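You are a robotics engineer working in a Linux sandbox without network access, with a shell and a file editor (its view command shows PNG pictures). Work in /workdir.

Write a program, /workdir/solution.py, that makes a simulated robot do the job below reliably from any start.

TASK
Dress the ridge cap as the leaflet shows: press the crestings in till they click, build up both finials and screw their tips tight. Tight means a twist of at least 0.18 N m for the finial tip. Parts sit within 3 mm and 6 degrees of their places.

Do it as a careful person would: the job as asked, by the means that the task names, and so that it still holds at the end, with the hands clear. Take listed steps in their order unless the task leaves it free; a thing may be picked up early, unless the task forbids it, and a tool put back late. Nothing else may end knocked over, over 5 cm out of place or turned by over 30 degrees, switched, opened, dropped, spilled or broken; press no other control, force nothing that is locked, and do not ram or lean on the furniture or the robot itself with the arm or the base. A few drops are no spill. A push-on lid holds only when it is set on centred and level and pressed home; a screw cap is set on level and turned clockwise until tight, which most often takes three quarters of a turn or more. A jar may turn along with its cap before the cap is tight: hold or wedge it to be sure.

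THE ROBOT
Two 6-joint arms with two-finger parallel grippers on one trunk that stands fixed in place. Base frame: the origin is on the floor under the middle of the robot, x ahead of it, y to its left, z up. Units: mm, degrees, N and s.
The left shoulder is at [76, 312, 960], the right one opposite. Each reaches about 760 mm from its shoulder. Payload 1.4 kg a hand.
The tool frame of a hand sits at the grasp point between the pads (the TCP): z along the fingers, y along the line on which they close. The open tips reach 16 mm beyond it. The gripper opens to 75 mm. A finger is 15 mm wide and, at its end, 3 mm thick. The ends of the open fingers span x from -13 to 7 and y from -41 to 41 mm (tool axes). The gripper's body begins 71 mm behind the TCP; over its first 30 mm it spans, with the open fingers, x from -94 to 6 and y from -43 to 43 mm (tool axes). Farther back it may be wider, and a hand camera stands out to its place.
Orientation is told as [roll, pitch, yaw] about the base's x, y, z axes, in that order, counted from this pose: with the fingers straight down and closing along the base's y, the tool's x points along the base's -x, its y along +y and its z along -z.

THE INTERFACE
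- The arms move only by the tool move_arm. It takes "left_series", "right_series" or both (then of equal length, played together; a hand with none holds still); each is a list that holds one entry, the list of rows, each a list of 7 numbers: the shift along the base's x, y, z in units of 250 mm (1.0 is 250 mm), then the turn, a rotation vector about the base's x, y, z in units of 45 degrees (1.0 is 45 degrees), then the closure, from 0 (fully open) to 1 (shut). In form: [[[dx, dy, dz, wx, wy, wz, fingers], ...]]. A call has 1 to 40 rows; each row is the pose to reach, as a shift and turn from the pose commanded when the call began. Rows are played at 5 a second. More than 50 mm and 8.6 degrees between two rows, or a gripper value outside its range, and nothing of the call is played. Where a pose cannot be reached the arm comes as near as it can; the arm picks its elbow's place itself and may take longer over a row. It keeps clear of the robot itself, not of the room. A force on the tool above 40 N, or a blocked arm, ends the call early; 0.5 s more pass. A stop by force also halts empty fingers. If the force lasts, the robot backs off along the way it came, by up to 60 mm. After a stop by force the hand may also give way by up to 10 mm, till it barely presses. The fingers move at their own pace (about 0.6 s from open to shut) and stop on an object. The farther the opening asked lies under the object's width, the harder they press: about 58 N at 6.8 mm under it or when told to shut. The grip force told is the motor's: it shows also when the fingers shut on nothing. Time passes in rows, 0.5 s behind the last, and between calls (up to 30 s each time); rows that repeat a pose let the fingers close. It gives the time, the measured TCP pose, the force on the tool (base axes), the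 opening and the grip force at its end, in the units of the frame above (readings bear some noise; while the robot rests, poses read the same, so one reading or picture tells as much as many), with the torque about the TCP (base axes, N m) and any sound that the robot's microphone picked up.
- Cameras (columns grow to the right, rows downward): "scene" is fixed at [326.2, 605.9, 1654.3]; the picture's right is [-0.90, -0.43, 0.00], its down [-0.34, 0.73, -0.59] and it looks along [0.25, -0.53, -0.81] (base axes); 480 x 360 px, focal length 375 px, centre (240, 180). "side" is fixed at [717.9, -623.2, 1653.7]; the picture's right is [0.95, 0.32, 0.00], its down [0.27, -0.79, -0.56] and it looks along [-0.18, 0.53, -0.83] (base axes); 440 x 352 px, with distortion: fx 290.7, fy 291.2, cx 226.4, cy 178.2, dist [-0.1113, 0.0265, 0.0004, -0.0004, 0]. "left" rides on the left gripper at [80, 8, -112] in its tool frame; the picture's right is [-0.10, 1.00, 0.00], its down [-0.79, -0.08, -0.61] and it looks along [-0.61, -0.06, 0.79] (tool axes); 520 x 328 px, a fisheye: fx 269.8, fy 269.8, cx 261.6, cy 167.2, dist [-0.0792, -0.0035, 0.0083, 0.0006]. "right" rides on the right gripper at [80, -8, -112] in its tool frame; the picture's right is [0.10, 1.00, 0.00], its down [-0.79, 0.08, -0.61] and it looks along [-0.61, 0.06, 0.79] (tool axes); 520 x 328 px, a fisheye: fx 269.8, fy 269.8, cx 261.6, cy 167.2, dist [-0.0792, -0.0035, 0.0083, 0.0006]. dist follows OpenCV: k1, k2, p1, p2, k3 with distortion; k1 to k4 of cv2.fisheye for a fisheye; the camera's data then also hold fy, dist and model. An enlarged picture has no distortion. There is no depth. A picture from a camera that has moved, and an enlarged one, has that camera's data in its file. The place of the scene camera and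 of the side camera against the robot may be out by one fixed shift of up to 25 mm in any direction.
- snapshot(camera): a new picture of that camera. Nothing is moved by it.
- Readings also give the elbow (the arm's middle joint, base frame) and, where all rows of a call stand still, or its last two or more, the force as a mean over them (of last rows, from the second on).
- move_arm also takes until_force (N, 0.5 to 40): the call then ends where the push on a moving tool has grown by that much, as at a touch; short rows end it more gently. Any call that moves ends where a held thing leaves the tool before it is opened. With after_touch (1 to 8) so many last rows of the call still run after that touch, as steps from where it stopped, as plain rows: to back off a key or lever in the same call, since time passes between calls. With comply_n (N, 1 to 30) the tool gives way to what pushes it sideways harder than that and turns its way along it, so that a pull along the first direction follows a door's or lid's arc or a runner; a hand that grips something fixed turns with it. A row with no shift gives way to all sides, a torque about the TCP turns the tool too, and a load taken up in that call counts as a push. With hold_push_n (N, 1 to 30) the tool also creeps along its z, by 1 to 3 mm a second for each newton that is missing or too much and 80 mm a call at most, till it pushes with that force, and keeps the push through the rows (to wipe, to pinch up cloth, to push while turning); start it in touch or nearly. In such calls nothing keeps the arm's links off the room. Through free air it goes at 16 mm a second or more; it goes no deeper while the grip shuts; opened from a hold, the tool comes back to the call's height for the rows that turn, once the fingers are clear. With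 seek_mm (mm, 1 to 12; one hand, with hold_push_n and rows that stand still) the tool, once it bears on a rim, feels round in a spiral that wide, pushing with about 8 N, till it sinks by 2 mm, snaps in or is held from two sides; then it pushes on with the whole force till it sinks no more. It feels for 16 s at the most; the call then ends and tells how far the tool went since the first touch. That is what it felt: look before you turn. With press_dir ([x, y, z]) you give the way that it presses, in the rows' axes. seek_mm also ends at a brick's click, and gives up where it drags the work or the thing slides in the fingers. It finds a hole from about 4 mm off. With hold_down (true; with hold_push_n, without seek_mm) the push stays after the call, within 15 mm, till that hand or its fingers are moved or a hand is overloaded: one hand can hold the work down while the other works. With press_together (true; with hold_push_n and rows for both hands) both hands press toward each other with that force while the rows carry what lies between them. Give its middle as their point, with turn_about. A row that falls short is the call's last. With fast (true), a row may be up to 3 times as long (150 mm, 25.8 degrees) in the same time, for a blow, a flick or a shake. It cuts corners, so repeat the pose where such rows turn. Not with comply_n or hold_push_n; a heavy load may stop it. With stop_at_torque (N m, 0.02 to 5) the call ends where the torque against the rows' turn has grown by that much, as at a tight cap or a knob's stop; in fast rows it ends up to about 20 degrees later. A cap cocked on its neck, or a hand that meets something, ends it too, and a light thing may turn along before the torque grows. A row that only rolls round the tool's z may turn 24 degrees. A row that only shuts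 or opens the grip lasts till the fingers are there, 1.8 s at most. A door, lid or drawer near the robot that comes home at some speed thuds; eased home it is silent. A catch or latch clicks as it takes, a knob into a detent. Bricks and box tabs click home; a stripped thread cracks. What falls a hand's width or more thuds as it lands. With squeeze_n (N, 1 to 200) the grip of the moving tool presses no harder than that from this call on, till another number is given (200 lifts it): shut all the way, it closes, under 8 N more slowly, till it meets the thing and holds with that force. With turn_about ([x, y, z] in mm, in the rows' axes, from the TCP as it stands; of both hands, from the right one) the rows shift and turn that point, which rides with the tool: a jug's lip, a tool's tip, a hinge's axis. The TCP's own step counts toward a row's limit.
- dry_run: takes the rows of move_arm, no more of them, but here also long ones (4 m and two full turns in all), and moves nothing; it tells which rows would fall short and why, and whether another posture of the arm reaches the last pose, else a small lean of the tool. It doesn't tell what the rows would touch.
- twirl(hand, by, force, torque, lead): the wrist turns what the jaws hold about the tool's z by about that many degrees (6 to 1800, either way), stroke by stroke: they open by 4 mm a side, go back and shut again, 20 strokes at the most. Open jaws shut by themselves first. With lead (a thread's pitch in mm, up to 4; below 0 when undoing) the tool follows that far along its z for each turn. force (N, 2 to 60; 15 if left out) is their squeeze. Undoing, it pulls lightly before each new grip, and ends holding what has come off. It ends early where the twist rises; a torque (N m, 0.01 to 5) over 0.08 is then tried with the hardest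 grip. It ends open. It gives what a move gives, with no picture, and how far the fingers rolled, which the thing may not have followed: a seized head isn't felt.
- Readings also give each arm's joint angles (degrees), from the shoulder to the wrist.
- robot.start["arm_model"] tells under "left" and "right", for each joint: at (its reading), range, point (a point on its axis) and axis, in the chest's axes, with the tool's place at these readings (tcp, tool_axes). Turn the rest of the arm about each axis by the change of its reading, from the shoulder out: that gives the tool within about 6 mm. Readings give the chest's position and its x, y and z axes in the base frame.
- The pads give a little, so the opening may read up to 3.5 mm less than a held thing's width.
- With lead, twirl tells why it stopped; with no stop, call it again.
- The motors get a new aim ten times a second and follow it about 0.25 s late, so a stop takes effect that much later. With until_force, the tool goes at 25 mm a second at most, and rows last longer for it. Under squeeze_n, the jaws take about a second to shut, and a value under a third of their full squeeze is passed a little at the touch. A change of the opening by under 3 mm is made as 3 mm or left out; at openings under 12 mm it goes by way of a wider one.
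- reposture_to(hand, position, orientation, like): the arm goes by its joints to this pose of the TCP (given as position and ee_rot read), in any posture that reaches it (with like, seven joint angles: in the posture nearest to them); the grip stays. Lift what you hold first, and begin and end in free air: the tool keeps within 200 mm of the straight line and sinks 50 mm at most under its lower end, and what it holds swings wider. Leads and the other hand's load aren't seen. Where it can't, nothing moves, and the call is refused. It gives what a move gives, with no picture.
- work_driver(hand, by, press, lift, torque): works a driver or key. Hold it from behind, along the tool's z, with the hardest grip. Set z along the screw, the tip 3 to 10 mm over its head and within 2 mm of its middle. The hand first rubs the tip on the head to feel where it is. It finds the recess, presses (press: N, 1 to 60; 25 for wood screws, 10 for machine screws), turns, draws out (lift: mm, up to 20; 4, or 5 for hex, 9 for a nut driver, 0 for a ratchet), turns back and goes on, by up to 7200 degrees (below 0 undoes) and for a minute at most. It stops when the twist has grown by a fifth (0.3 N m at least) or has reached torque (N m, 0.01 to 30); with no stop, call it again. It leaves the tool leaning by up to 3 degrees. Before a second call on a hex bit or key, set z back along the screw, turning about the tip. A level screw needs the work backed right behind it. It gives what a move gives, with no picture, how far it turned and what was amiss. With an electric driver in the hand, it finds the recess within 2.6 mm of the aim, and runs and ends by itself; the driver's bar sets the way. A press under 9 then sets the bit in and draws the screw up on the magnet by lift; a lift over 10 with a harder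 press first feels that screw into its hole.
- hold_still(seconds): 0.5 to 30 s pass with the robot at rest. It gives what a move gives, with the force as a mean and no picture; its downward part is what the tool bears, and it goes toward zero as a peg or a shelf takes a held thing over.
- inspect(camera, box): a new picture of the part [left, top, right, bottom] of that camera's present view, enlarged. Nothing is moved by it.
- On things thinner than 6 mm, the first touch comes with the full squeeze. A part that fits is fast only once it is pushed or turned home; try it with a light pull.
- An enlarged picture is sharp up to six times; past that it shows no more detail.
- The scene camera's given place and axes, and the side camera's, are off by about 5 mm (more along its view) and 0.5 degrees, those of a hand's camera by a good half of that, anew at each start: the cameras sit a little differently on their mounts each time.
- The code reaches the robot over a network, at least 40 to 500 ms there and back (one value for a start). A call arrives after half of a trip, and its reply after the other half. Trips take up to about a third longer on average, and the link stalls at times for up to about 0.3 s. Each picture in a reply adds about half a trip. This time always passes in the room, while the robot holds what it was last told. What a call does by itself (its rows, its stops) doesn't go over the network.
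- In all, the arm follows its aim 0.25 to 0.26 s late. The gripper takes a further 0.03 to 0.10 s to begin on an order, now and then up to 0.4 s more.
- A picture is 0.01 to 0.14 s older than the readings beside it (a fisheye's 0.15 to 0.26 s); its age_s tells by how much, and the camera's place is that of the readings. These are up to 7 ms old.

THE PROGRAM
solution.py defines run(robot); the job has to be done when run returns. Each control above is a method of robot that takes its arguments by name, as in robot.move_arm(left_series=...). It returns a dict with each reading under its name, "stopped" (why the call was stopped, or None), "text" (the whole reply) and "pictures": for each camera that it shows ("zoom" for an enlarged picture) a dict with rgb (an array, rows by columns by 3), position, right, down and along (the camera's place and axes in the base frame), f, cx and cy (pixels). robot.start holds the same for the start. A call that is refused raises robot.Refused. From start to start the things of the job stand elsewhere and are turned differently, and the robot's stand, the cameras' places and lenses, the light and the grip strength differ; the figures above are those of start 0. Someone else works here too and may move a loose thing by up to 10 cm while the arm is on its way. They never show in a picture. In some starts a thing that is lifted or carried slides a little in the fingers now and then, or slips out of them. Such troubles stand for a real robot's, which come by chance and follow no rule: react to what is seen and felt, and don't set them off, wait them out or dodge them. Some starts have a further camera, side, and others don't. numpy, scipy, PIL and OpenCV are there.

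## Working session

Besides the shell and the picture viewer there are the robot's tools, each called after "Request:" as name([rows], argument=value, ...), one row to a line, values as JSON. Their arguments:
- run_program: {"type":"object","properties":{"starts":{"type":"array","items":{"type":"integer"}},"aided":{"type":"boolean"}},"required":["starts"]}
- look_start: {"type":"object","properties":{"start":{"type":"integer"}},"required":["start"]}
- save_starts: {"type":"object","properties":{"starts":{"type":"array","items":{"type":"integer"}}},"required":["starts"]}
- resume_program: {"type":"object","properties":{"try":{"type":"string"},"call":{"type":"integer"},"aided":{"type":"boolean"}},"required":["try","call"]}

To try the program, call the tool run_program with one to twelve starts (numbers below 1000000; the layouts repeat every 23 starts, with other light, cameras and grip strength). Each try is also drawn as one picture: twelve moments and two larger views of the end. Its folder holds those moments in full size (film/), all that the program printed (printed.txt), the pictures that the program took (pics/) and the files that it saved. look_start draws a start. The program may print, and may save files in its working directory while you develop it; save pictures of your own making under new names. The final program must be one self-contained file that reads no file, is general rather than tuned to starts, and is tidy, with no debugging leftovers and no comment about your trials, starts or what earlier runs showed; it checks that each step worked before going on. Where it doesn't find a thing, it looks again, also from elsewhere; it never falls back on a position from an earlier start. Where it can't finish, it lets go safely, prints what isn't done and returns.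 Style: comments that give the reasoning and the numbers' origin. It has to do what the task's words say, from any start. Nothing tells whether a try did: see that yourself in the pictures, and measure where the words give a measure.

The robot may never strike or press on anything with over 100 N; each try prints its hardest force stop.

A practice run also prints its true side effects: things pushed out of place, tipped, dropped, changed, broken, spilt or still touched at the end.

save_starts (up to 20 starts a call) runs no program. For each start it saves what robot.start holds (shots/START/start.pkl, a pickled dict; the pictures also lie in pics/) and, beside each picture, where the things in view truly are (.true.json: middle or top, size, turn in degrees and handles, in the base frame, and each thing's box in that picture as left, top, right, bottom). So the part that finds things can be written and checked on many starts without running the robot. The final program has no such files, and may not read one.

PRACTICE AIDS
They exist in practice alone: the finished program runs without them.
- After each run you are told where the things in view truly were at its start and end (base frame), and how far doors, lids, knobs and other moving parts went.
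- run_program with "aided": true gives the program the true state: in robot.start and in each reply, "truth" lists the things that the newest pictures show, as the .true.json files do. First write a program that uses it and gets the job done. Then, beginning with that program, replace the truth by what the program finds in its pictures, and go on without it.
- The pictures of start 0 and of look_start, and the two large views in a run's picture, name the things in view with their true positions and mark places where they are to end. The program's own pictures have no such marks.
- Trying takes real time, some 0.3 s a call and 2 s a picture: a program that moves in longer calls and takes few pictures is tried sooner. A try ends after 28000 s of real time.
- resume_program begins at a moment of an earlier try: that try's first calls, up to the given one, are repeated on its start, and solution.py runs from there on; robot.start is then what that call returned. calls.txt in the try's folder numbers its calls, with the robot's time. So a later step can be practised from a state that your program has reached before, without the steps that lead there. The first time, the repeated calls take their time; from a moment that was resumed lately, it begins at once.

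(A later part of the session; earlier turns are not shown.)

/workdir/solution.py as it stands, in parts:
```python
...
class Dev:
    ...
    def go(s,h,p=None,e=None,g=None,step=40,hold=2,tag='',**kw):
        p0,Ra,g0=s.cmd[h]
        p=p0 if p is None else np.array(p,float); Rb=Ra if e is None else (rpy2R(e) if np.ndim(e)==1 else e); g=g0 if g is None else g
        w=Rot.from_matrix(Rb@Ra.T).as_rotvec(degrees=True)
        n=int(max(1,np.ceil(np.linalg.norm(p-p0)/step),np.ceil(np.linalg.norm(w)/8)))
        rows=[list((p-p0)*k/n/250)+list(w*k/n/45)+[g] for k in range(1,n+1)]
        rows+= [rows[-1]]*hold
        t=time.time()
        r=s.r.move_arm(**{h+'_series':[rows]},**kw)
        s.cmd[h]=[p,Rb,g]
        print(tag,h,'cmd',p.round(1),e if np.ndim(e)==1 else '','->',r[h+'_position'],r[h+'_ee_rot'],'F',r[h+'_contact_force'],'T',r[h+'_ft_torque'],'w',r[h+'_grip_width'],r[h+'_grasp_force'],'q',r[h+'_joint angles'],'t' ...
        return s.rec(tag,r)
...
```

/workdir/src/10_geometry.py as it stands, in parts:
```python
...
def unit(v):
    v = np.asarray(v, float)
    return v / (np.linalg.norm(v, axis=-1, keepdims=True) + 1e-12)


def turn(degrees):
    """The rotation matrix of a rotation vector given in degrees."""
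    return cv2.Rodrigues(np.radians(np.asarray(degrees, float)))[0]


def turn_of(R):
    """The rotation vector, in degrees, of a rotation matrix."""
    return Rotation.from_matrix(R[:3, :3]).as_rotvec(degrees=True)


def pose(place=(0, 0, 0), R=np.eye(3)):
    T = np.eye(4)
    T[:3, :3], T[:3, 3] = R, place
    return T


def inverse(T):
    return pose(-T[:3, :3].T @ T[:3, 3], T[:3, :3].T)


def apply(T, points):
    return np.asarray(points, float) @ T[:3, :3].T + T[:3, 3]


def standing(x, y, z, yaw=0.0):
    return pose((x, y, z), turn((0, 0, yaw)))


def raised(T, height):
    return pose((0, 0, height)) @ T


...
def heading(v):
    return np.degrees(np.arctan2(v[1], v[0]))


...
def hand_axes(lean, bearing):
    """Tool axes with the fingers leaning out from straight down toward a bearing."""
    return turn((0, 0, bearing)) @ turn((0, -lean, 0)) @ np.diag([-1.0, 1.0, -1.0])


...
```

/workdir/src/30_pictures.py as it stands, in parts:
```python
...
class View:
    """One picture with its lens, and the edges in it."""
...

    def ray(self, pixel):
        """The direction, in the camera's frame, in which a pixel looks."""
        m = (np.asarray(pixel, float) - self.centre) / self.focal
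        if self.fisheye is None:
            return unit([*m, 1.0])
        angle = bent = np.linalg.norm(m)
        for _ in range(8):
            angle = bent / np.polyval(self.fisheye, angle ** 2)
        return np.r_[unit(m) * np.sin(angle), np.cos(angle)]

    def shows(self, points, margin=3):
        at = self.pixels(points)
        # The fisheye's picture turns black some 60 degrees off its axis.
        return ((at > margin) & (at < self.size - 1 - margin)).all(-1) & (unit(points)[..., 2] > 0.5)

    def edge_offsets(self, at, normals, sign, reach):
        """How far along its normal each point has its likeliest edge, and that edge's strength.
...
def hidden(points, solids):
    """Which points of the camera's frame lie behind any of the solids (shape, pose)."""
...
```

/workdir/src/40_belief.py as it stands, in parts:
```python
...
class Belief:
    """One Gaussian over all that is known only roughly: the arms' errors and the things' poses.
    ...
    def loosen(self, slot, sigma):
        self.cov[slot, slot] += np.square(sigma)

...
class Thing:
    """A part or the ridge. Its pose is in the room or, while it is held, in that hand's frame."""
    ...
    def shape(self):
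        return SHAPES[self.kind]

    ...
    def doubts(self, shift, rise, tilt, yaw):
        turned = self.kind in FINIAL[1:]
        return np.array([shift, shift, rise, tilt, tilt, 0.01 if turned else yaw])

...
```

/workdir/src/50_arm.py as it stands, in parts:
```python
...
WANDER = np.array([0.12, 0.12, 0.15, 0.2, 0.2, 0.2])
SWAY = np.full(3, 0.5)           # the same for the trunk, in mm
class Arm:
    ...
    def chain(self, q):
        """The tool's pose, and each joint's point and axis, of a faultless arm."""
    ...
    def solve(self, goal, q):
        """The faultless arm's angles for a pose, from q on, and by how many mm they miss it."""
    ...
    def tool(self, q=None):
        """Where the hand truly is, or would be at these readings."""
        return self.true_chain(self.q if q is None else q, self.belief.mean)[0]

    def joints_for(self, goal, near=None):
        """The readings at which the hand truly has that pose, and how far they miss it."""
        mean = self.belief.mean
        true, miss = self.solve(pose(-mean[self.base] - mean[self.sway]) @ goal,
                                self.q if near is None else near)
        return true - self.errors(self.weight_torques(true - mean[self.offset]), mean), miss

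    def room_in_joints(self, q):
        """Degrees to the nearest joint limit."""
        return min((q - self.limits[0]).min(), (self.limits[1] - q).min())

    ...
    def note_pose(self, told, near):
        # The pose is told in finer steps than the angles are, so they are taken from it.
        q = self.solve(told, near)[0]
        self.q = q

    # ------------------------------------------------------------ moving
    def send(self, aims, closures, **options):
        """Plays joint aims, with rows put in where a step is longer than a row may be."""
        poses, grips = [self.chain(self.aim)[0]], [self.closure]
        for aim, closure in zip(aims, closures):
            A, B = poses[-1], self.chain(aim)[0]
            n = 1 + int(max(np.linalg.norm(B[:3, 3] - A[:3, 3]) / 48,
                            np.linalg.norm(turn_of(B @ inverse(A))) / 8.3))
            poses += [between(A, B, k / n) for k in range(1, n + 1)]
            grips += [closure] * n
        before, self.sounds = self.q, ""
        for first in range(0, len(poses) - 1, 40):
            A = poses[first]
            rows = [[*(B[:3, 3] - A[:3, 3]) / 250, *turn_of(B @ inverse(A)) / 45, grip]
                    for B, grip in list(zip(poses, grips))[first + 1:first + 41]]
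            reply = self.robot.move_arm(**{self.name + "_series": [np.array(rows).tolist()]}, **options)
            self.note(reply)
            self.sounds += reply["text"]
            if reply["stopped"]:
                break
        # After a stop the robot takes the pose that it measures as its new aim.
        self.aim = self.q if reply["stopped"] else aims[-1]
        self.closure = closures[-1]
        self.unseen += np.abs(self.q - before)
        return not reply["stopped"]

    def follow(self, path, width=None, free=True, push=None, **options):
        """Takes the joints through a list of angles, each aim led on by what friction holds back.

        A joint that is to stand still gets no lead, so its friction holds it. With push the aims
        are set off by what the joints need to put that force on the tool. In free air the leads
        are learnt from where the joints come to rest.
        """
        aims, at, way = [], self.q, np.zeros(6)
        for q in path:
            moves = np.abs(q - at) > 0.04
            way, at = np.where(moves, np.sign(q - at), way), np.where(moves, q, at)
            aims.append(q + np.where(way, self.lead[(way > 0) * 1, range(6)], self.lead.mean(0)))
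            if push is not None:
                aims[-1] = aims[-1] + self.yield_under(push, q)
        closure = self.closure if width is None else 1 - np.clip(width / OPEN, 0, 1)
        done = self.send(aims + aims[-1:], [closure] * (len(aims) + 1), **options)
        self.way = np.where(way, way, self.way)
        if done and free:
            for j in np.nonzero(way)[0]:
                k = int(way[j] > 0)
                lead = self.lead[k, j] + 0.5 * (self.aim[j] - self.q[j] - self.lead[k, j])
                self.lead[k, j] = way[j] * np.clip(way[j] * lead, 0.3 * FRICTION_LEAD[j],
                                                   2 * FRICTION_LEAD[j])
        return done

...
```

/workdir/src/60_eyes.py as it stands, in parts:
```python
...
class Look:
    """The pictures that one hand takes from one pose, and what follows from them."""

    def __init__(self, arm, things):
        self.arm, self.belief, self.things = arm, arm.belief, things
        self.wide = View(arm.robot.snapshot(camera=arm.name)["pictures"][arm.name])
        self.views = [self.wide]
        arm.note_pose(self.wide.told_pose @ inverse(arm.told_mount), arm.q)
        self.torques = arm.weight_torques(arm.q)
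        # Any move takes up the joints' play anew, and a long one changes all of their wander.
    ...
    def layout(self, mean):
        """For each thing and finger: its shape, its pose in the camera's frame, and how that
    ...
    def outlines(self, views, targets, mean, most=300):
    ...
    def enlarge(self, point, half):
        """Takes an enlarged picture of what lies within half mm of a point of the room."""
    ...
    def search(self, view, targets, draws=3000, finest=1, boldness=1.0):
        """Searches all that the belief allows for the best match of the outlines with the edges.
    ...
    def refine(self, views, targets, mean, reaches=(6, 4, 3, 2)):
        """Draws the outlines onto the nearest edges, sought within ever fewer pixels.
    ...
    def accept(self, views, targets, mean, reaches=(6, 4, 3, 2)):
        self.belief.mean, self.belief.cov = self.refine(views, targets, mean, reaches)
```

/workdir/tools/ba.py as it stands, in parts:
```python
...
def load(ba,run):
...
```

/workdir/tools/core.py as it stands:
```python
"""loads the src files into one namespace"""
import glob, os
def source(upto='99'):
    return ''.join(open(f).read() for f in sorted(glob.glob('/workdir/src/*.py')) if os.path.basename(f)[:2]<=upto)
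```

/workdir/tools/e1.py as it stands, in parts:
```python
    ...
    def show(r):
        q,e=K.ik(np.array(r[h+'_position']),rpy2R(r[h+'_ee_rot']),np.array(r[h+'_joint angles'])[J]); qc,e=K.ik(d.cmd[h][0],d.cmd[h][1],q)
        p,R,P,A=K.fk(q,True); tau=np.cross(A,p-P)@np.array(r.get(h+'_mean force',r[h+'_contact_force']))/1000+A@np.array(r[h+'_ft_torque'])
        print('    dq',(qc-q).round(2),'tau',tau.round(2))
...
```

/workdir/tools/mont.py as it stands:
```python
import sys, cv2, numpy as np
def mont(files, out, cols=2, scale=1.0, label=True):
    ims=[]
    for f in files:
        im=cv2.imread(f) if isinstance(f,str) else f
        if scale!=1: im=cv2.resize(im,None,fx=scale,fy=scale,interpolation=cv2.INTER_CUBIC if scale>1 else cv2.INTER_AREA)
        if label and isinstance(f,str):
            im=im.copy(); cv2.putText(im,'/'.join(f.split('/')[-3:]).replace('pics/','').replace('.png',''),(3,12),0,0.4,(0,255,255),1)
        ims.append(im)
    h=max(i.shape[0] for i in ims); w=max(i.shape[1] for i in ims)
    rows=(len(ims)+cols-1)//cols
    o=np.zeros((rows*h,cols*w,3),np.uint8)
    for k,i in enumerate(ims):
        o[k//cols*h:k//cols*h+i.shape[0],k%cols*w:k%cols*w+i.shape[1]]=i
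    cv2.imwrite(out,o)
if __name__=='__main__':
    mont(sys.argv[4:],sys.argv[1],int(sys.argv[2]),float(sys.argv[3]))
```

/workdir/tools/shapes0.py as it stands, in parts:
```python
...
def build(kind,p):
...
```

```bash
cd /workdir; python3 - <<'EOF'
s=open('src/30_pictures.py').read()
a=s.index('    def ray(self'); b=s.index('    def shows(')
s=s[:a]+'''    def rays(self, pixels):
        """The directions, in the camera's frame, in which pixels of the fisheye look."""
        m = (np.asarray(pixels, float) - self.centre) / self.focal
        angle = bent = np.linalg.norm(m, axis=-1, keepdims=True)
        for _ in range(8):
            angle = bent / np.polyval(self.fisheye, np.minimum(angle, 1.4) ** 2)
        return np.concatenate([unit(m) * np.sin(angle), np.cos(angle)], -1)

'''+s[b:]
open('src/30_pictures.py','w').write(s)
s=open('src/60_eyes.py').read()
s+='''
    def on_level(self, pixels, height):
        """The points at that height over the table which pixels of the wide picture show."""
        camera = self.camera()
        rays = self.wide.rays(pixels) @ camera[:3, :3].T
        return camera[:3, 3] + rays * (TABLE + height - camera[2, 3]) / np.minimum(rays[..., 2:], -0.05)

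    def masks(self):
        """Which pixels of the wide picture are white, which dark, and which show the work area
        with nothing known in front of it."""
        pixels = np.stack(np.meshgrid(*[np.arange(n) for n in self.wide.size]), -1)
        points = self.on_level(pixels, 0)
        free = (points[..., 0] > 400) & (points[..., 0] < 950) & (np.abs(points[..., 1]) < 680)
        points = apply(inverse(self.camera()), points)
        free &= self.wide.shows(points)
        screened = hidden(points[::2, ::2].reshape(-1, 3), self.layout(self.belief.mean)[1].values())
        screened = screened.reshape(free[::2, ::2].shape).astype(np.uint8)
        free &= cv2.resize(cv2.dilate(screened, np.ones((5, 5))), self.wide.size) == 0
        rgb = cv2.GaussianBlur(self.wide.rgb, (0, 0), 0.7).astype(float)
        # Most of the work area is bare mat. The parts are about twice or half as bright.
        mat = np.median(rgb[free], 0) if free.any() else np.full(3, 128)
        white = rgb.min(2) > 1.42 * mat.min()
        return white, rgb.max(2) < 0.62 * mat.max(), free
'''
open('src/60_eyes.py','w').write(s)
EOF
cat > src/70_survey.py <<'EOF'

# ---------------------------------------------------------------- finding the things

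# Places of the tool (x, y to the arm's side, z, lean, bearing to the arm's side) from which its
# camera overlooks its half of the table. All are well above the rods and the leaflet.
LOOKOUTS = [(470, 170, 1030, 15, 0), (430, 200, 1000, -3, 0), (440, 400, 1000, 0, 10),
            (580, 400, 1000, 22, 10), (540, 300, 1010, 15, -25), (500, 500, 1000, 12, 35)]
PARKED = (300, 480, 1000, 5, 20)
SURE = 0.55          # this share of an outline on edges proves a thing; wrong shapes reach 0.4


def beside(arm, x, y, z, lean, bearing):
    return pose((x, arm.side * y, z), hand_axes(lean, arm.side * bearing))


class Trouble(Exception):
    """A step can't be done as things stand."""


class Bench:
    """The arms, and the things on the table as far as they have been found."""

    def __init__(self, robot):
        self.belief = Belief()
        self.arms = [Arm(robot, name, self.belief) for name in ("left", "right")]
        self.ridge = Thing(self.belief)
        self.spare = [Thing(self.belief) for _ in range(2 * len(HEIGHT) + 1)]
        self.things = []

    def look(self, arm):
        """Takes a wide picture and fits the arm and the known things to it."""
        look = Look(arm, self.things)
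        for thing in self.things:
            self.belief.loosen(thing.slot, thing.doubts(0.1, 0.03, 0.02, 0.05))
        targets = [thing for thing in self.things if thing.holder is None]
        look.accept([look.wide], targets, look.search(look.wide, targets)[0])
        return look

    def calibrate(self, arm):
        """Finds from the open fingers how the camera sits on the hand."""
        look = Look(arm, [])
        mean = look.search(look.wide, [1, -1])[0]
        look.accept([look.wide], [1, -1], mean)
        for side in (1, -1):
            look.enlarge(apply(arm.tool(), (0, side * arm.width / 2, -5)), 35)
        look.accept(look.views, [1, -1], self.belief.mean)
        return min(look.quality.values()) > 0.5

    def find_ridge(self, arm):
        """Looks for a white bar of the ridge's size, and proves it by the ridge's outline."""
        look = Look(arm, self.things)
        white, _, free = look.masks()
        cell = 5
        grid = np.stack(np.meshgrid(np.arange(400, 950, cell), np.arange(-500, 500, cell), TABLE + 30), -1)[:, :, 0]
        at = look.wide.pixels(apply(inverse(look.camera()), grid)).astype(np.float32)
        plan = cv2.remap(((white - 0.4) * free).astype(np.float32), at[..., 0], at[..., 1], cv2.INTER_LINEAR)
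        around = np.stack(np.meshgrid(*[np.arange(-40, 41) * cell] * 2, 0), -1)[:, :, 0]
        guesses = []
        for yaw in range(0, 180, 6):
            beyond = (np.abs(apply(standing(0, 0, 0, -yaw), around)[..., :2]) - (152, 48)).max(-1)
            inside, outside = beyond < 0, (beyond > 10) & (beyond < 35)
            match = cv2.filter2D(plan, -1, inside / inside.sum() - outside / outside.sum(),
                                 borderType=cv2.BORDER_CONSTANT)
            guesses.append((match.max(), *grid.reshape(-1, 3)[match.argmax(), :2], yaw))
        ridge, results = self.ridge, []
        ridge.kind = "ridge"
        look.things = [ridge]
        for _, x, y, yaw in sorted(guesses)[-4:]:
            ridge.put(standing(x, y, TABLE, yaw), 20, 0.1, 0.05, 5)
            mean = look.refine([look.wide], [ridge], look.search(look.wide, [ridge], 20000)[0],
                               (10, 8, 6, 4, 3, 2))[0]
            results.append((look.quality[ridge], len(results), ridge.guess, mean))
        quality, _, guess, mean = max(results)
        if quality > 0.45:
            ridge.put(guess, 20, 0.1, 0.05, 5)
            look.accept([look.wide], [ridge], mean, (3, 2))
            self.things.append(ridge)
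        return quality > 0.45

    def identify(self, look, pixel):
        """Tries every part's shape on an enlarged picture of a spot, and keeps one that fits."""
        view = look.enlarge(look.on_level(pixel, 25), 65)
        thing, trials = self.spare[-1], []
        look.things = self.things + [thing]

        def suppose(kind, yaw):
            thing.kind = kind
            foot = RACK_TOP if kind in CRESTINGS else 0
            R = turn((0, 0, yaw))
            x, y, _ = look.on_level(pixel, foot + 0.4 * HEIGHT[kind]) - R @ thing.shape.middle
            thing.put(pose((x, y, TABLE + foot), R), 9, 1, 0.2, 10)

        for kind in HEIGHT:
            for yaw in range(0, 360 if kind == "hood" else 180 if kind in CRESTINGS else 1, 30):
                suppose(kind, yaw)
                trials.append((look.search(view, [thing], 800, finest=4)[1], kind, yaw))
        results = []
        for _, kind, yaw in sorted(trials)[-4:]:
            suppose(kind, yaw)
            mean = look.refine([view], [thing], look.search(view, [thing], finest=2)[0], (8, 6, 4, 3, 2))[0]
            results.append((look.quality[thing] * (look.seen[thing] > 40), kind, yaw, len(results), mean))
        quality, kind, yaw, _, mean = max(results)
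        look.things = self.things
        if quality < SURE:
            return None
        suppose(kind, yaw)
        self.things.append(self.spare.pop())
        look.accept([view], [thing], mean, (3, 2))
        # There are two of each kind, so a third, or one on the same spot, was known before.
        twins = [other for other in self.things if other.kind == kind and other is not thing]
        apart = {other: np.linalg.norm(other.at()[:3, 3] - thing.at()[:3, 3])
                 for other in twins if not other.fitted and not other.holder}
        if apart and (len(twins) > 1 or min(apart.values()) < 25):
            self.forget(min(apart, key=apart.get))
        elif len(twins) > 1:
            self.forget(thing)
        return thing

    def forget(self, thing):
        self.things.remove(thing)
        self.spare.append(thing)

    def discover(self, look):
        """Identifies the white and the dark spots of the wide picture that nothing explains."""
        white, dark, free = look.masks()
        spots = ((white | dark) & free).astype(np.uint8)
        eye = look.camera()[:3, 3]
        # The leaflet is one large patch once its print is bridged.
        count, labels, stats, middles = cv2.connectedComponentsWithStats(
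            cv2.morphologyEx(spots, cv2.MORPH_CLOSE, np.ones((3, 3))))
        scale = np.linalg.norm(look.on_level(middles[1:], 25) - eye, axis=1) / look.wide.focal[0]
        area = np.r_[0, stats[1:, cv2.CC_STAT_AREA] * scale ** 2]
        spots &= ((area > 200) & (area < 12000))[labels]
        for _ in range(16):
            depth = cv2.distanceTransform(spots, cv2.DIST_L2, 3)
            if depth.max() < 2.5:
                break
            pixel = np.array(np.unravel_index(depth.argmax(), depth.shape)[::-1], float)
            scale = np.linalg.norm(look.on_level(pixel, 25) - eye) / look.wide.focal[0]
            patch = np.argwhere(spots & (labels == labels.flat[depth.argmax()]))[:, ::-1]
            for _ in range(3):
                near = patch[np.linalg.norm(patch - pixel, axis=1) * scale < 45]
                pixel = near.mean(0)
            if len(near) * scale ** 2 > 200 and scale < 2.2 and self.identify(look, pixel):
                spots &= look.masks()[2]
                near = near[np.linalg.norm(near - pixel, axis=1) * scale < 10]
            spots[near[:, 1], near[:, 0]] = 0

    def missing(self):
        return [kind for kind in HEIGHT if sum(thing.kind == kind for thing in self.things) < 2]

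    def survey(self):
        for arm in self.arms:
            for k, lookout in enumerate(LOOKOUTS):
                if k >= 4:
                    break
                arm.go(beside(arm, *lookout), step=40, width=OPEN)
                if k == 0:
                    self.calibrate(arm)
                if self.ridge not in self.things and not self.find_ridge(arm):
                    continue
                self.discover(self.look(arm))
            arm.go(beside(arm, *PARKED), step=40)
EOF
cat > tools/hooks.py <<'EOF'

# ---- development hooks
import pickle, time, os, traceback, copy
np.set_printoptions(precision=2, suppress=True, linewidth=200)
DEV = dict(n=0, t0=time.time(), truth=[], looks=[], moves=[], t=0)
_lf = open('log.txt', 'w')
def log(*a):
    print('[%d %.0fs]' % (DEV['n'], time.time() - DEV['t0']), *a, file=_lf, flush=True)
class Proxy:
    def __init__(s, r): s._r = r; s.start = r.start; s.Refused = r.Refused; DEV['truth0'] = r.start.get('truth')
    def __getattr__(s, name):
        f = getattr(s._r, name)
        def g(**k):
            r = f(**k); DEV['n'] += 1
            if r.get('truth'): DEV['truth'] = r['truth']
            for p in r.get('pictures', {}).values(): p['n'] = DEV['n']
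            if r.get('stopped'): log('STOPPED', r['text'][:300])
            if name == 'move_arm':
                extra = {a: b for a, b in r.items() if not a.startswith(('left_', 'right_', 'chest')) and a not in ('t', 'text', 'stopped', 'pictures', 'truth')}
                if extra: log('EXTRA', extra)
            return r
        return g
_vi = View.__init__
def _v(self, p): _vi(self, p); self.n = p.get('n', 0); self.pic = {k: v for k, v in p.items() if k != 'rgb'}
View.__init__ = _v
def nm(t): return t.kind if isinstance(t, Thing) else 'f%d' % t
def overlay(look, view, targets, tag=''):
    im = view.rgb[..., ::-1].copy(); k = 2 if view.fisheye is not None else 1
    im = cv2.resize(im, None, fx=k, fy=k, interpolation=cv2.INTER_CUBIC)
    for v, t, o, _ in look.outlines([view], targets, look.belief.mean):
        off, st = view.edge_offsets(o.at, o.normals, o.sign, 3)
        for p, a, b in zip(o.at, off, st):
            cv2.circle(im, tuple(np.round(((p + .5) * k - .5) * 8).astype(int)), 8, (0, 200, 0) if abs(a) < 1.5 and b > 1 else (0, 0, 255), -1, cv2.LINE_AA, 3)
    cv2.imwrite('o%04d%s.jpg' % (view.n, tag), im)
_acc = Look.accept
def _a(self, views, targets, mean, *a, **k):
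    arm = self.arm
    rec = dict(arm=arm.name, q=arm.q, way=arm.way, width=arm.width, mean0=self.belief.mean.copy(), mean1=mean.copy(), views=[(v.n, v.pic) for v in views],
               things=[(t.kind, t.slot, t.guess, t.holder and t.holder.name, t in targets) for t in self.things], told_mount=arm.told_mount, sig0=np.sqrt(np.diag(self.belief.cov)))
    before = arm.tool(); r = _acc(self, views, targets, mean, *a, **k); after = arm.tool()
    rec.update(mean=self.belief.mean.copy(), tool=after, quality={nm(t): self.quality[t] for t in targets}); DEV['looks'].append(rec)
    log('  fit', arm.name[0], [v.n for v in views], 'd', after[:3, 3] - before[:3, 3], turn_of(after @ inverse(before)),
        ' '.join('%s:%.2f/%d' % (nm(t), self.quality[t], self.seen[t]) for t in targets if self.seen[t]))
    for v in views: overlay(self, v, targets)
    return r
Look.accept = _a
def truth_of(t, truth=None):
    T = t.at() if t.holder is None else t.holder.tool() @ t.at(); best = None
    for d in truth or DEV['truth']:
        if t.kind in d['name']:
            lo, hi = t.shape.corners.min(0), t.shape.corners.max(0)
            if t.kind in CRESTINGS: lo[2] = -TENON
            e = apply(T, (lo + hi) / 2) - d['centre']
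            if best is None or np.linalg.norm(e) < np.linalg.norm(best[0]): best = e, d
    return best
def report(b, truth=None):
    for t in b.things:
        T = t.at(); r = truth_of(t, truth)
        log('   ', t.kind, T[:3, 3], 'yaw %.1f' % heading(T[:3, 0]), '' if r is None or np.linalg.norm(r[0]) > 60 else ('err', r[0], r[1]['yaw']))
    for a in b.arms:
        m = b.belief.mean; log(a.name, 'off', m[a.offset], 'sag', m[a.sag], 'play', m[a.play], 'base', m[a.base], 'mount', m[a.mount], 'lead', a.lead.ravel())
def dump(b=None):
    pickle.dump(DEV['looks'], open('looks.pkl', 'wb'))
EOF
cat > tools/x1.py <<'EOF'
def run(robot):
    b = Bench(Proxy(robot))
    try:
        b.survey()
    finally:
        report(b, DEV['truth0']); dump()
    print('missing', b.missing(), round(time.time() - DEV['t0']))
    pickle.dump([(t.kind, t.at()) for t in b.things], open('layout.pkl', 'wb'))
EOF
cat > build.sh <<'EOF'
#!/bin/sh
# usage: build.sh [dev files...]
cd /workdir
if [ $# -gt 0 ]; then (echo "import os; os.environ['OMP_NUM_THREADS']=os.environ['OPENBLAS_NUM_THREADS']='1'"; cat src/*.py tools/hooks.py "$@") > solution.py; else cat src/*.py > solution.py; fi
python3 -m py_compile solution.py
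EOF
chmod +x build.sh; ./build.sh tools/x1.py
```

```text
(no output)
```

Request:
run_program(starts=[0], aided=true)

```text
start 0: the program ran to its end; ended at 57 s after 61 calls; force stops 0; side effects: none; picture: runs/010_start0/film.png
truly, at the start (base frame, mm): end hood middle [773.0, 346.0, 767.0], turned 68.0 degrees; weather washer middle [454.0, 254.0, 744.0], turned 76.0 degrees; finial pedestal middle [571.0, 234.0, 758.0], turned 84.0 degrees; finial globe middle [560.0, 321.0, 762.0], turned 56.0 degrees; finial collar middle [453.0, 318.0, 746.0], turned 77.0 degrees; end hood middle [676.0, -370.0, 767.0], turned -94.0 degrees; weather washer middle [650.0, -468.0, 744.0], turned -98.0 degrees; finial pedestal middle [459.0, -441.0, 758.0], turned -117.0 degrees; finial globe middle [574.0, -339.0, 762.0], turned -76.0 degrees; finial collar middle [494.0, -323.0, 746.0], turned -77.0 degrees; lily cresting middle [527.0, 68.0, 793.0], turned -97.0 degrees; clover cresting middle [518.0, -4.0, 783.0], turned -97.0 degrees; ring cresting middle [536.0, 139.0, 774.0], turned -97.0 degrees; finial tip middle [538.0, 441.0, 779.0], turned -117.0 degrees; lily cresting middle [514.0, -238.0, 793.0], turned -99.0 degrees; clover cresting middle [537.0, -96.0, 783.0], turned -99.0 degrees
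truly, at the end (base frame, mm): end hood middle [773.0, 346.0, 767.0], turned 68.0 degrees; weather washer middle [454.0, 254.0, 744.0], turned 76.0 degrees; finial pedestal middle [571.0, 234.0, 758.0], turned 84.0 degrees; finial globe middle [560.0, 321.0, 762.0], turned 56.0 degrees; finial collar middle [453.0, 318.0, 746.0], turned 77.0 degrees; end hood middle [676.0, -370.0, 767.0], turned -94.0 degrees; weather washer middle [650.0, -468.0, 744.0], turned -98.0 degrees; finial pedestal middle [459.0, -441.0, 758.0], turned -117.0 degrees; finial globe middle [574.0, -339.0, 762.0], turned -76.0 degrees; finial collar middle [494.0, -323.0, 746.0], turned -77.0 degrees; lily cresting middle [527.0, 68.0, 793.0], turned -97.0 degrees; clover cresting middle [518.0, -4.0, 783.0], turned -97.0 degrees; ring cresting middle [536.0, 139.0, 774.0], turned -97.0 degrees; finial tip middle [538.0, 441.0, 779.0], turned -117.0 degrees; lily cresting middle [514.0, -238.0, 793.0], turned -99.0 degrees; clover cresting middle [537.0, -96.0, 783.0], turned -99.0 degrees
missing ['collar'] 94
```

```bash
cd /workdir; cut -c1-260 runs/010_start0/log.txt
```

```text
[1 2s] EXTRA {"left joints allow a turn about the tool's z of": [140.0, -100.0]}
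[2 3s]   fit l [2] d [0. 0. 0.] [-0.  0.  0.] f1:0.86/86 f-1:0.88/82
[4 4s]   fit l [2, 3, 4] d [0. 0. 0.] [-0.  0.  0.] f1:0.87/296 f-1:0.85/302
[5 6s]   fit l [5] d [-2.02  1.53 -7.02] [ 1.88  1.21 -1.76] ridge:0.67/308
[6 8s]   fit l [6] d [-1.89  0.61  1.39] [0.06 0.36 0.08] ridge:0.69/326
[8 11s]   fit l [8] d [-8.56 -3.22  2.89] [0.12 0.5  1.03] hood:0.74/191
[10 15s]   fit l [10] d [-1.23 -0.18  1.  ] [ 0.05  0.14 -0.  ] pedestal:0.56/218
[11 17s]   fit l [11] d [-0.04  0.79  0.55] [ 0.04  0.06 -0.22] globe:0.82/127
[12 19s]   fit l [12] d [ 0.11 -0.13  0.03] [ 0.   -0.02  0.06] lily:0.57/292
[13 21s]   fit l [13] d [ 0.14 -0.24 -0.02] [ 0.01 -0.02  0.08] clover:0.75/235
[14 23s]   fit l [14] d [ 0.13 -0.21 -0.02] [ 0.   -0.02  0.11] clover:0.82/175
[15 25s]   fit l [15] d [-0.04 -0.02 -0.04] [-0.   -0.02  0.02] ring:0.87/237
[17 28s] EXTRA {"left joints allow a turn about the tool's z of": [130.0, -110.0]}
[18 29s]   fit l [18] d [ 1.17  4.78 -0.42] [ 0.44 -0.07 -0.68] ridge:0.74/351 hood:0.84/40 pedestal:0.78/55 globe:0.81/39 lily:0.56/66 clover:0.76/65 clover:0.70/57 ring:0.60/58
[24 37s]   fit l [24] d [-0.02 -0.15 -0.01] [ 0.   -0.01 -0.01] ring:0.93/67
[26 41s] EXTRA {"left joints allow a turn about the tool's z of": [110.0, -120.0]}
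[27 42s]   fit l [27] d [-2.87  5.35  0.19] [-0.19 -0.02 -2.02] ridge:0.71/222 hood:0.78/47 pedestal:0.78/46 globe:0.79/38 lily:0.63/45 clover:0.57/38 ring:0.74/44
[28 43s]   fit l [28] d [-0.03  0.19 -0.27] [-0.03 -0.01  0.01] tip:0.79/149
[29 45s]   fit l [29] d [ 0.3  -0.04  0.07] [0.   0.   0.01] washer:0.91/96
[30 47s] EXTRA {"left joints allow a turn about the tool's z of": [120.0, -110.0]}
[31 48s]   fit l [31] d [-2.09 -2.56 -0.88] [-0.26  0.5  -0.16] ridge:0.33/181 hood:0.17/72 pedestal:0.17/38 globe:0.29/10 ring:0.40/23
[37 57s] EXTRA {"left joints allow a turn about the tool's z of": [110.0, -140.0]}
[38 59s] EXTRA {"right joints allow a turn about the tool's z of": [100.0, 0.0]}
[39 60s]   fit r [39] d [0. 0. 0.] [ 0.  0. -0.] f1:0.81/83 f-1:0.87/85
[41 62s]   fit r [39, 40, 41] d [0. 0. 0.] [ 0.  0. -0.] f1:0.79/296 f-1:0.89/295
[42 63s]   fit r [42] d [-2.27  3.62  0.27] [ 0.99  0.98 -0.56] ridge:0.68/362 hood:0.89/38 pedestal:0.77/32 globe:0.90/20 lily:0.68/47 clover:0.76/64 clover:0.72/74 ring:0.76/34 ring:0.76/52 tip:0.83/17 washer:0.89/22
[43 64s]   fit r [43] d [-1.19  0.44 -0.05] [ 0.02  0.01 -0.09] hood:0.72/253
[44 66s]   fit r [44] d [ 0.03  0.09 -0.05] [0.01 0.01 0.  ] pedestal:0.76/85
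[45 68s]   fit r [45] d [ 0.28 -0.11 -0.23] [ 0.02 -0.    0.02] globe:0.85/120
[46 70s]   fit r [46] d [ 0.05 -0.01  0.06] [-0.    0.01  0.01] lily:0.64/247
[47 72s]   fit r [47] d [-0.01  0.05  0.08] [-0.    0.01 -0.  ] tip:0.88/77
[48 74s]   fit r [48] d [ 0.09  0.   -0.03] [0.01 0.01 0.01] washer:0.97/66
[49 76s]   fit r [49] d [ 0.1  -0.06 -0.09] [0.01 0.   0.01] collar:0.76/106
[51 80s] EXTRA {"right joints allow a turn about the tool's z of": [110.0, 0.0]}
[52 80s]   fit r [52] d [-0.53  1.3   0.01] [-0.25 -0.05 -0.15] ridge:0.69/181 hood:0.87/34 pedestal:0.89/30 globe:0.87/20 lily:0.73/49 clover:0.62/62 clover:0.68/78 ring:0.78/32 ring:0.75/54 tip:0.56/11 washer:0.91/22 hood:0.85/61 pedestal:0.87/46 globe:0.83/
[55 85s] EXTRA {'right hand out of reach, approached as far as the arm can': 'row 3 (row 3: joint 4 at its end (1 is at the shoulder); short by 12.0 mm and 1.0 degrees)', "right joints allow a turn about the tool's z of": [120.0, -120.0]}
[56 86s]   fit r [56] d [ 0.73 -1.05  0.01] [-0.17 -0.03 -0.67] ridge:0.66/319 hood:0.81/31 pedestal:0.80/28 lily:0.73/42 clover:0.63/55 clover:0.75/61 ring:0.62/26 ring:0.69/50 hood:0.84/61 pedestal:0.83/55 globe:0.84/37 lily:0.60/68 tip:0.88/36 washer:0.80/2
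[57 88s] EXTRA {'right hand out of reach, approached as far as the arm can': 'row 3 (row 3: joint 4 at its end (1 is at the shoulder); short by 21.0 mm and 1.0 degrees)', "right joints allow a turn about the tool's z of": [110.0, -130.0]}
[58 89s]   fit r [58] d [-0.46  0.8   0.18] [-0.05  0.01  0.58] ridge:0.67/171 hood:0.86/35 pedestal:0.72/29 globe:0.91/20 lily:0.69/47 clover:0.75/57 clover:0.74/71 ring:0.74/31 ring:0.77/53 tip:0.84/13 washer:0.76/20 hood:0.78/33 pedestal:0.85/47 globe:0.84/
[61 94s] EXTRA {'right hand out of reach, approached as far as the arm can': 'row 1 (row 1: joint 4 at its end (1 is at the shoulder); short by 10.0 mm and 1.0 degrees)', "right joints allow a turn about the tool's z of": [110.0, -130.0]}
[61 94s]     ridge [665.73 -42.07 740.02] yaw 91.2 
[61 94s]     hood [754.56 341.82 740.18] yaw 69.4 ('err', array([-13.18,   9.7 ,   0.21]), 68.0)
[61 94s]     pedestal [560.26 240.11 739.78] yaw -0.0 ('err', array([-10.74,   6.12,  -0.22]), 84.0)
[61 94s]     globe [547.45 326.74 739.8 ] yaw -0.0 ('err', array([-12.55,   5.76,  -0.2 ]), 56.0)
[61 94s]     lily [519.1   73.06 759.53] yaw 83.7 ('err', array([-7.87,  5.05, -0.47]), -97.0)
[61 94s]     clover [511.08   1.62 759.77] yaw 83.7 ('err', array([-6.88,  5.64,  0.87]), -97.0)
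[61 94s]     clover [532.77 -90.21 760.19] yaw 81.9 ('err', array([-4.2 ,  5.8 ,  1.29]), -99.0)
[61 94s]     ring [526.53 144.77 759.78] yaw 83.7 ('err', array([-9.44,  5.76,  0.13]), -97.0)
[61 94s]     ring [ 523.78 -160.61  759.11] yaw 82.0 
[61 94s]     tip [523.43 447.1  740.49] yaw -0.0 ('err', array([-14.56,   6.05,   0.99]), -117.0)
[61 94s]     washer [443.92 257.31 740.07] yaw -0.0 ('err', array([-10.08,   3.32,   0.07]), 76.0)
[61 94s]     hood [ 680.33 -346.55  739.87] yaw -93.5 ('err', array([ 3.41,  8.62, -0.1 ]), -94.0)
[61 94s]     pedestal [ 461.93 -437.65  739.69] yaw 0.0 ('err', array([ 2.92,  3.36, -0.31]), -117.0)
[61 94s]     globe [ 574.88 -332.26  740.41] yaw 0.0 ('err', array([0.88, 6.74, 0.41]), -76.0)
[61 94s]     lily [ 512.82 -232.09  759.8 ] yaw 81.9 ('err', array([-1.17,  5.92, -0.2 ]), -99.0)
[61 94s]     tip [ 529.52 -413.85  739.74] yaw 0.0 
[61 94s]     washer [ 654.53 -461.15  740.03] yaw 0.0 ('err', array([4.53, 6.85, 0.03]), -98.0)
[61 94s]     collar [ 495.15 -317.5   740.25] yaw 0.0 ('err', array([1.14, 5.5 , 0.25]), -77.0)
[61 94s] left off [-0.14 -0.18 -0.06  2.66  0.61 -4.03] sag [0.   0.01 0.   0.4  0.   0.  ] play [ 0.04 -0.    0.01 -0.08 -0.15 -0.03] base [-0.98 -0.64 -1.43] mount [ 0.54 -4.65 -0.41  0.18  0.06  0.11] lead [-0.15 -1.3  -1.58 -1.91 -0.91 -1.    0.16  0.62  1
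[61 94s] right off [ 0.43  0.12 -0.18  0.75 -0.83  1.53] sag [ 0.    0.01 -0.01  0.08  0.06  0.  ] play [-0.07  0.   -0.   -0.01 -0.08 -0.09] base [ 0.54 -0.85  0.61] mount [-2.27 -2.54  1.69  0.12 -0.2  -0.01] lead [-1.   -1.5  -0.28 -1.4  -0.24 -1.7   0.37  
```

```bash
cd /workdir/runs/010_start0; python3 ../../tools/mont.py ../../v/a.png 2 0.8 o0006.jpg o0018.jpg o0027.jpg o0031.jpg o0042.jpg o0058.jpg; python3 -c "
import pickle,numpy as np
np.set_printoptions(precision=1,suppress=True,linewidth=200)
for r in pickle.load(open('looks.pkl','rb')):
    if r['views'][0][1].get('model'): print(r['views'][0][0],r['arm'],r['q'],r['tool'][:3,3])"
```

```text
2 left [18.2 37.2 44.2 84.9 94.3 17.1] [ 467.4  165.7 1022.3]
2 left [18.2 37.2 44.2 84.9 94.3 17.1] [ 467.4  165.7 1022.3]
5 left [18.2 37.2 44.2 85.  94.3 17.1] [ 465.3  167.4 1015.3]
6 left [18.2 37.2 44.2 85.  94.3 17.1] [ 463.4  168.  1016.9]
18 left [11.6 46.2 35.5 84.1 87.9 12.9] [496.9 193.  992.4]
27 left [-15.4  44.1  36.3  85.3  88.8  -3.4] [ 482.1  420.4 1004.6]
31 left [-10.8  56.5  20.7  78.   89.1   3. ] [563.2 393.9 977.3]
39 right [17.9 37.8 41.5 86.7 94.4 17. ] [ 468.1 -168.  1029.5]
39 right [17.9 37.8 41.5 86.7 94.4 17. ] [ 468.1 -168.  1029.5]
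42 right [17.9 37.9 41.4 86.8 94.4 16.9] [ 465.6 -164.7 1029.4]
52 right [13.1 43.7 39.4 87.1 90.3 12.2] [ 480.2 -187.8  995.8]
56 right [ 0.6 37.8 49.5 87.4 89.8  4.7] [ 460.7 -286.2  997.2]
58 right [10.1 39.8 46.5 87.2 89.1  9.1] [ 462.3 -212.7  996.2]
```

View /workdir/v/a.png

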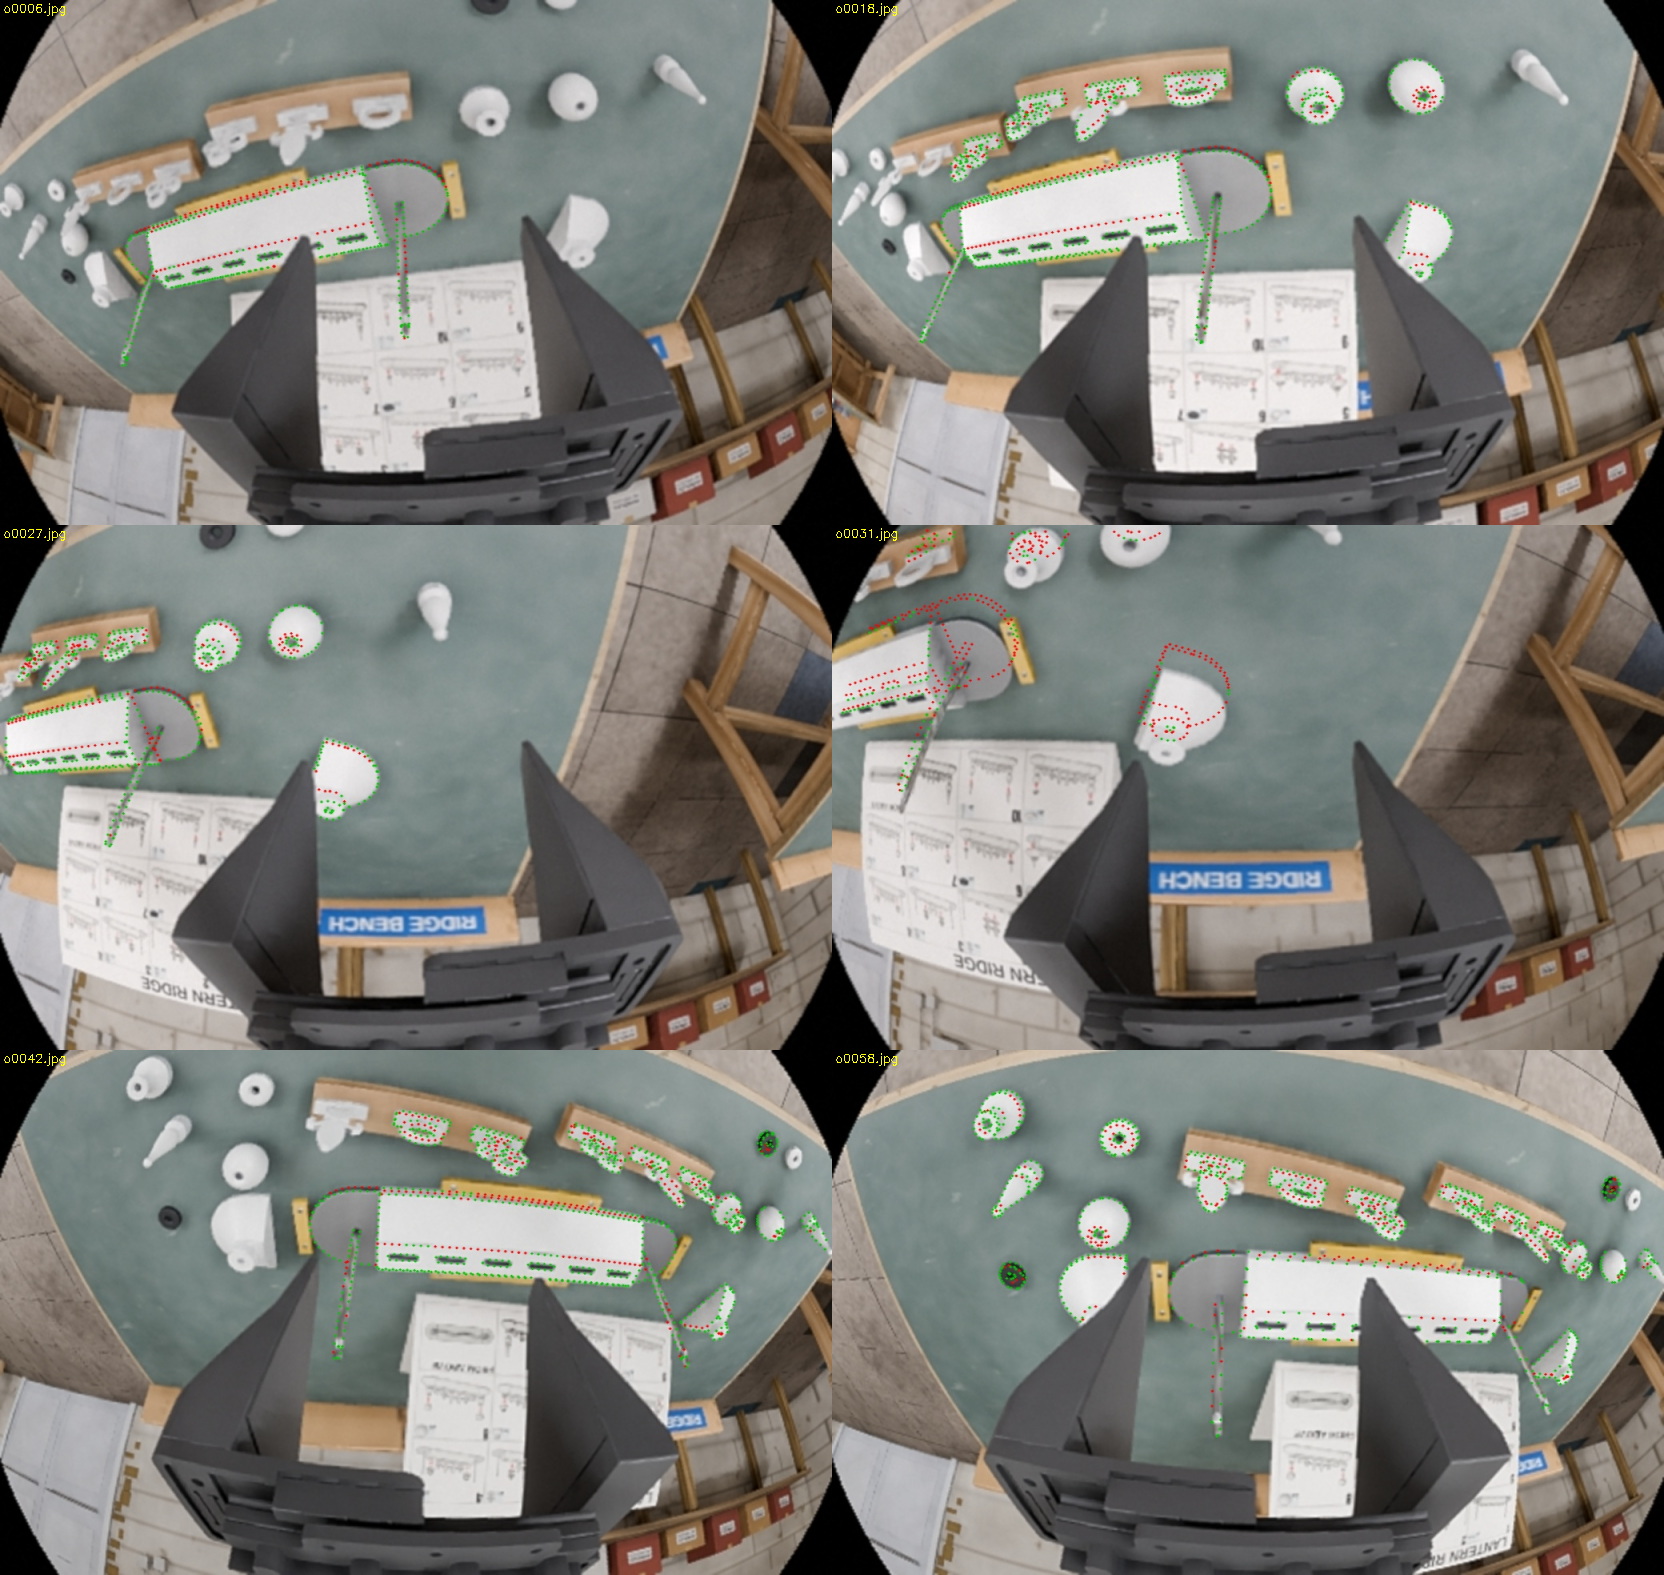

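```bash
cd /workdir; python3 - <<'EOF'
s=open('src/50_arm.py').read()
s=s.replace('''        poses, grips = [self.chain(self.aim)[0]], [self.closure]
''','''        aims = np.clip(aims, self.limits[0] + 0.5, self.limits[1] - 0.5)
        poses, grips = [self.chain(self.aim)[0]], [self.closure]
''')
s=s.replace('''            if reply["stopped"]:
                break
        # After a stop the robot takes the pose that it measures as its new aim.
        self.aim = self.q if reply["stopped"] else aims[-1]
''','''            done = not reply["stopped"] and not any("out of reach" in key for key in reply)
            if not done:
                break
        # After a stop the robot takes the pose that it measures as its new aim.
        self.aim = aims[-1] if done else self.q
''').replace('return not reply["stopped"]','return done')
s=s.replace('''        q = self.solve(told, near)[0]
        self.q = q
''','''        self.q = self.solve(told, near)[0]
''')
open('src/50_arm.py','w').write(s)
s=open('src/70_survey.py').read()
a=s.index('LOOKOUTS = '); b=s.index('SURE =')
s=s[:a]+'''LOOKOUTS = [(470, 150, 1010, 22, 0), (385, 160, 1000, 15, 0), (385, 400, 1000, 15, 0),
            (530, 400, 1000, 27, 0), (500, 300, 1010, 25, -25), (480, 500, 1000, 25, 30)]
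PARKED = (330, 480, 1020, 30, 25)
'''+s[b:]
open('src/70_survey.py','w').write(s)
s=open('tools/hooks.py').read()
s=s.replace("('left_', 'right_', 'chest')","('left_', 'right_', 'chest', 'left joints', 'right joints')")
open('tools/hooks.py','w').write(s)
EOF
cat > tools/offline.py <<'EOF'
import sys, os; sys.path.insert(0,'/workdir/tools'); os.environ['OMP_NUM_THREADS']='1'
import core, pickle, json
exec(core.source())
from mont import mont
np.set_printoptions(precision=2,suppress=True,linewidth=200)
class Fake:
    def __init__(s,n=0): s.start=pickle.load(open(f'/workdir/shots/{n}/start.pkl','rb'))
EOF
cat > /tmp/t.py <<'EOF'
exec(open('/workdir/tools/offline.py').read())
b=Bench(Fake())
for a in b.arms:
    for l in LOOKOUTS+[PARKED]: print(a.joints_for(beside(a,*l)))
EOF
python3 /tmp/t.py
cat > tools/x2.py <<'EOF'
def run(robot):
    WANDER[:] = [.7, .7, .7, 1, 1, 1]; SWAY[:] = 2
    b = Bench(Proxy(robot)); rng = np.random.default_rng(1)
    try:
        b.survey(); report(b, DEV['truth0'])
        for arm in b.arms:
            k = 0
            while k < 26:
                lean = rng.uniform(20, 60); T = beside(arm, rng.uniform(430, 660), rng.uniform(30, 450), rng.uniform(950, 990), lean, rng.uniform(-45, 25))
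                if k % 2: T = beside(arm, rng.uniform(400, 520), rng.uniform(50, 400), rng.uniform(900, 930), lean, rng.uniform(-35, 15))
                q, miss = arm.joints_for(T)
                if miss > .1 or arm.room_in_joints(q) < 6 or q[2] < 15: continue
                k += 1
                arm.go(raised(arm.tool(), max(0, 960 - arm.tool()[2, 3])), raised(T, max(0, 960 - T[2, 3])), T, step=45)
                b.look(arm)
            arm.go(raised(arm.tool(), 50), beside(arm, *PARKED), step=45)
    finally:
        report(b, DEV['truth0']); dump()
    print('missing', b.missing(), round(time.time() - DEV['t0']))
    pickle.dump([(t.kind, t.at()) for t in b.things], open('layout.pkl', 'wb'))
    pickle.dump({k: v for k, v in robot.start.items()}, open('start.pkl', 'wb'))
EOF
./build.sh tools/x2.py
```

```text
(array([21.1 , 28.14, 62.54, 68.66, 97.75, 19.7 ]), np.float64(0.00028042939655638154))
(array([23.33, 14.22, 83.18, 68.76, 95.89, 22.62]), np.float64(2.522504449010125e-05))
(array([-17.15,  10.92,  87.29,  67.42,  85.63, -16.58]), np.float64(0.0005340845932446812))
(array([-13.  ,  33.5 ,  57.85,  62.24,  84.14, -11.61]), np.float64(0.0036852087319869534))
(array([ -1.8 ,  26.32,  65.79,  65.28,  79.02, -24.59]), np.float64(4.8585519663787055e-05))
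(array([-25.16,  31.11,  61.13,  62.82,  92.05,   4.4 ]), np.float64(0.001126366160740877))
(array([-35.11,  -5.94, 103.4 ,  52.91,  84.97,  -8.77]), np.float64(0.006538460569194445))
(array([21.13, 28.22, 62.45, 68.68, 97.76, 19.7 ]), np.float64(0.019768400872972935))
(array([23.35, 14.29, 83.12, 68.77, 95.89, 22.63]), np.float64(0.002425133776943226))
(array([-17.1 ,  10.96,  87.25,  67.42,  85.64, -16.57]), np.float64(0.0011208138428209745))
(array([-12.96,  33.57,  57.75,  62.27,  84.15, -11.6 ]), np.float64(0.0008872236802416324))
(array([ -1.76,  26.38,  65.73,  65.29,  79.03, -24.58]), np.float64(0.003176543198096187))
(array([-25.12,  31.19,  61.04,  62.85,  92.06,   4.41]), np.float64(0.0001705190224075269))
(array([-35.05,  -5.9 , 103.38,  52.9 ,  84.99,  -8.74]), np.float64(0.009467774168343211))
```

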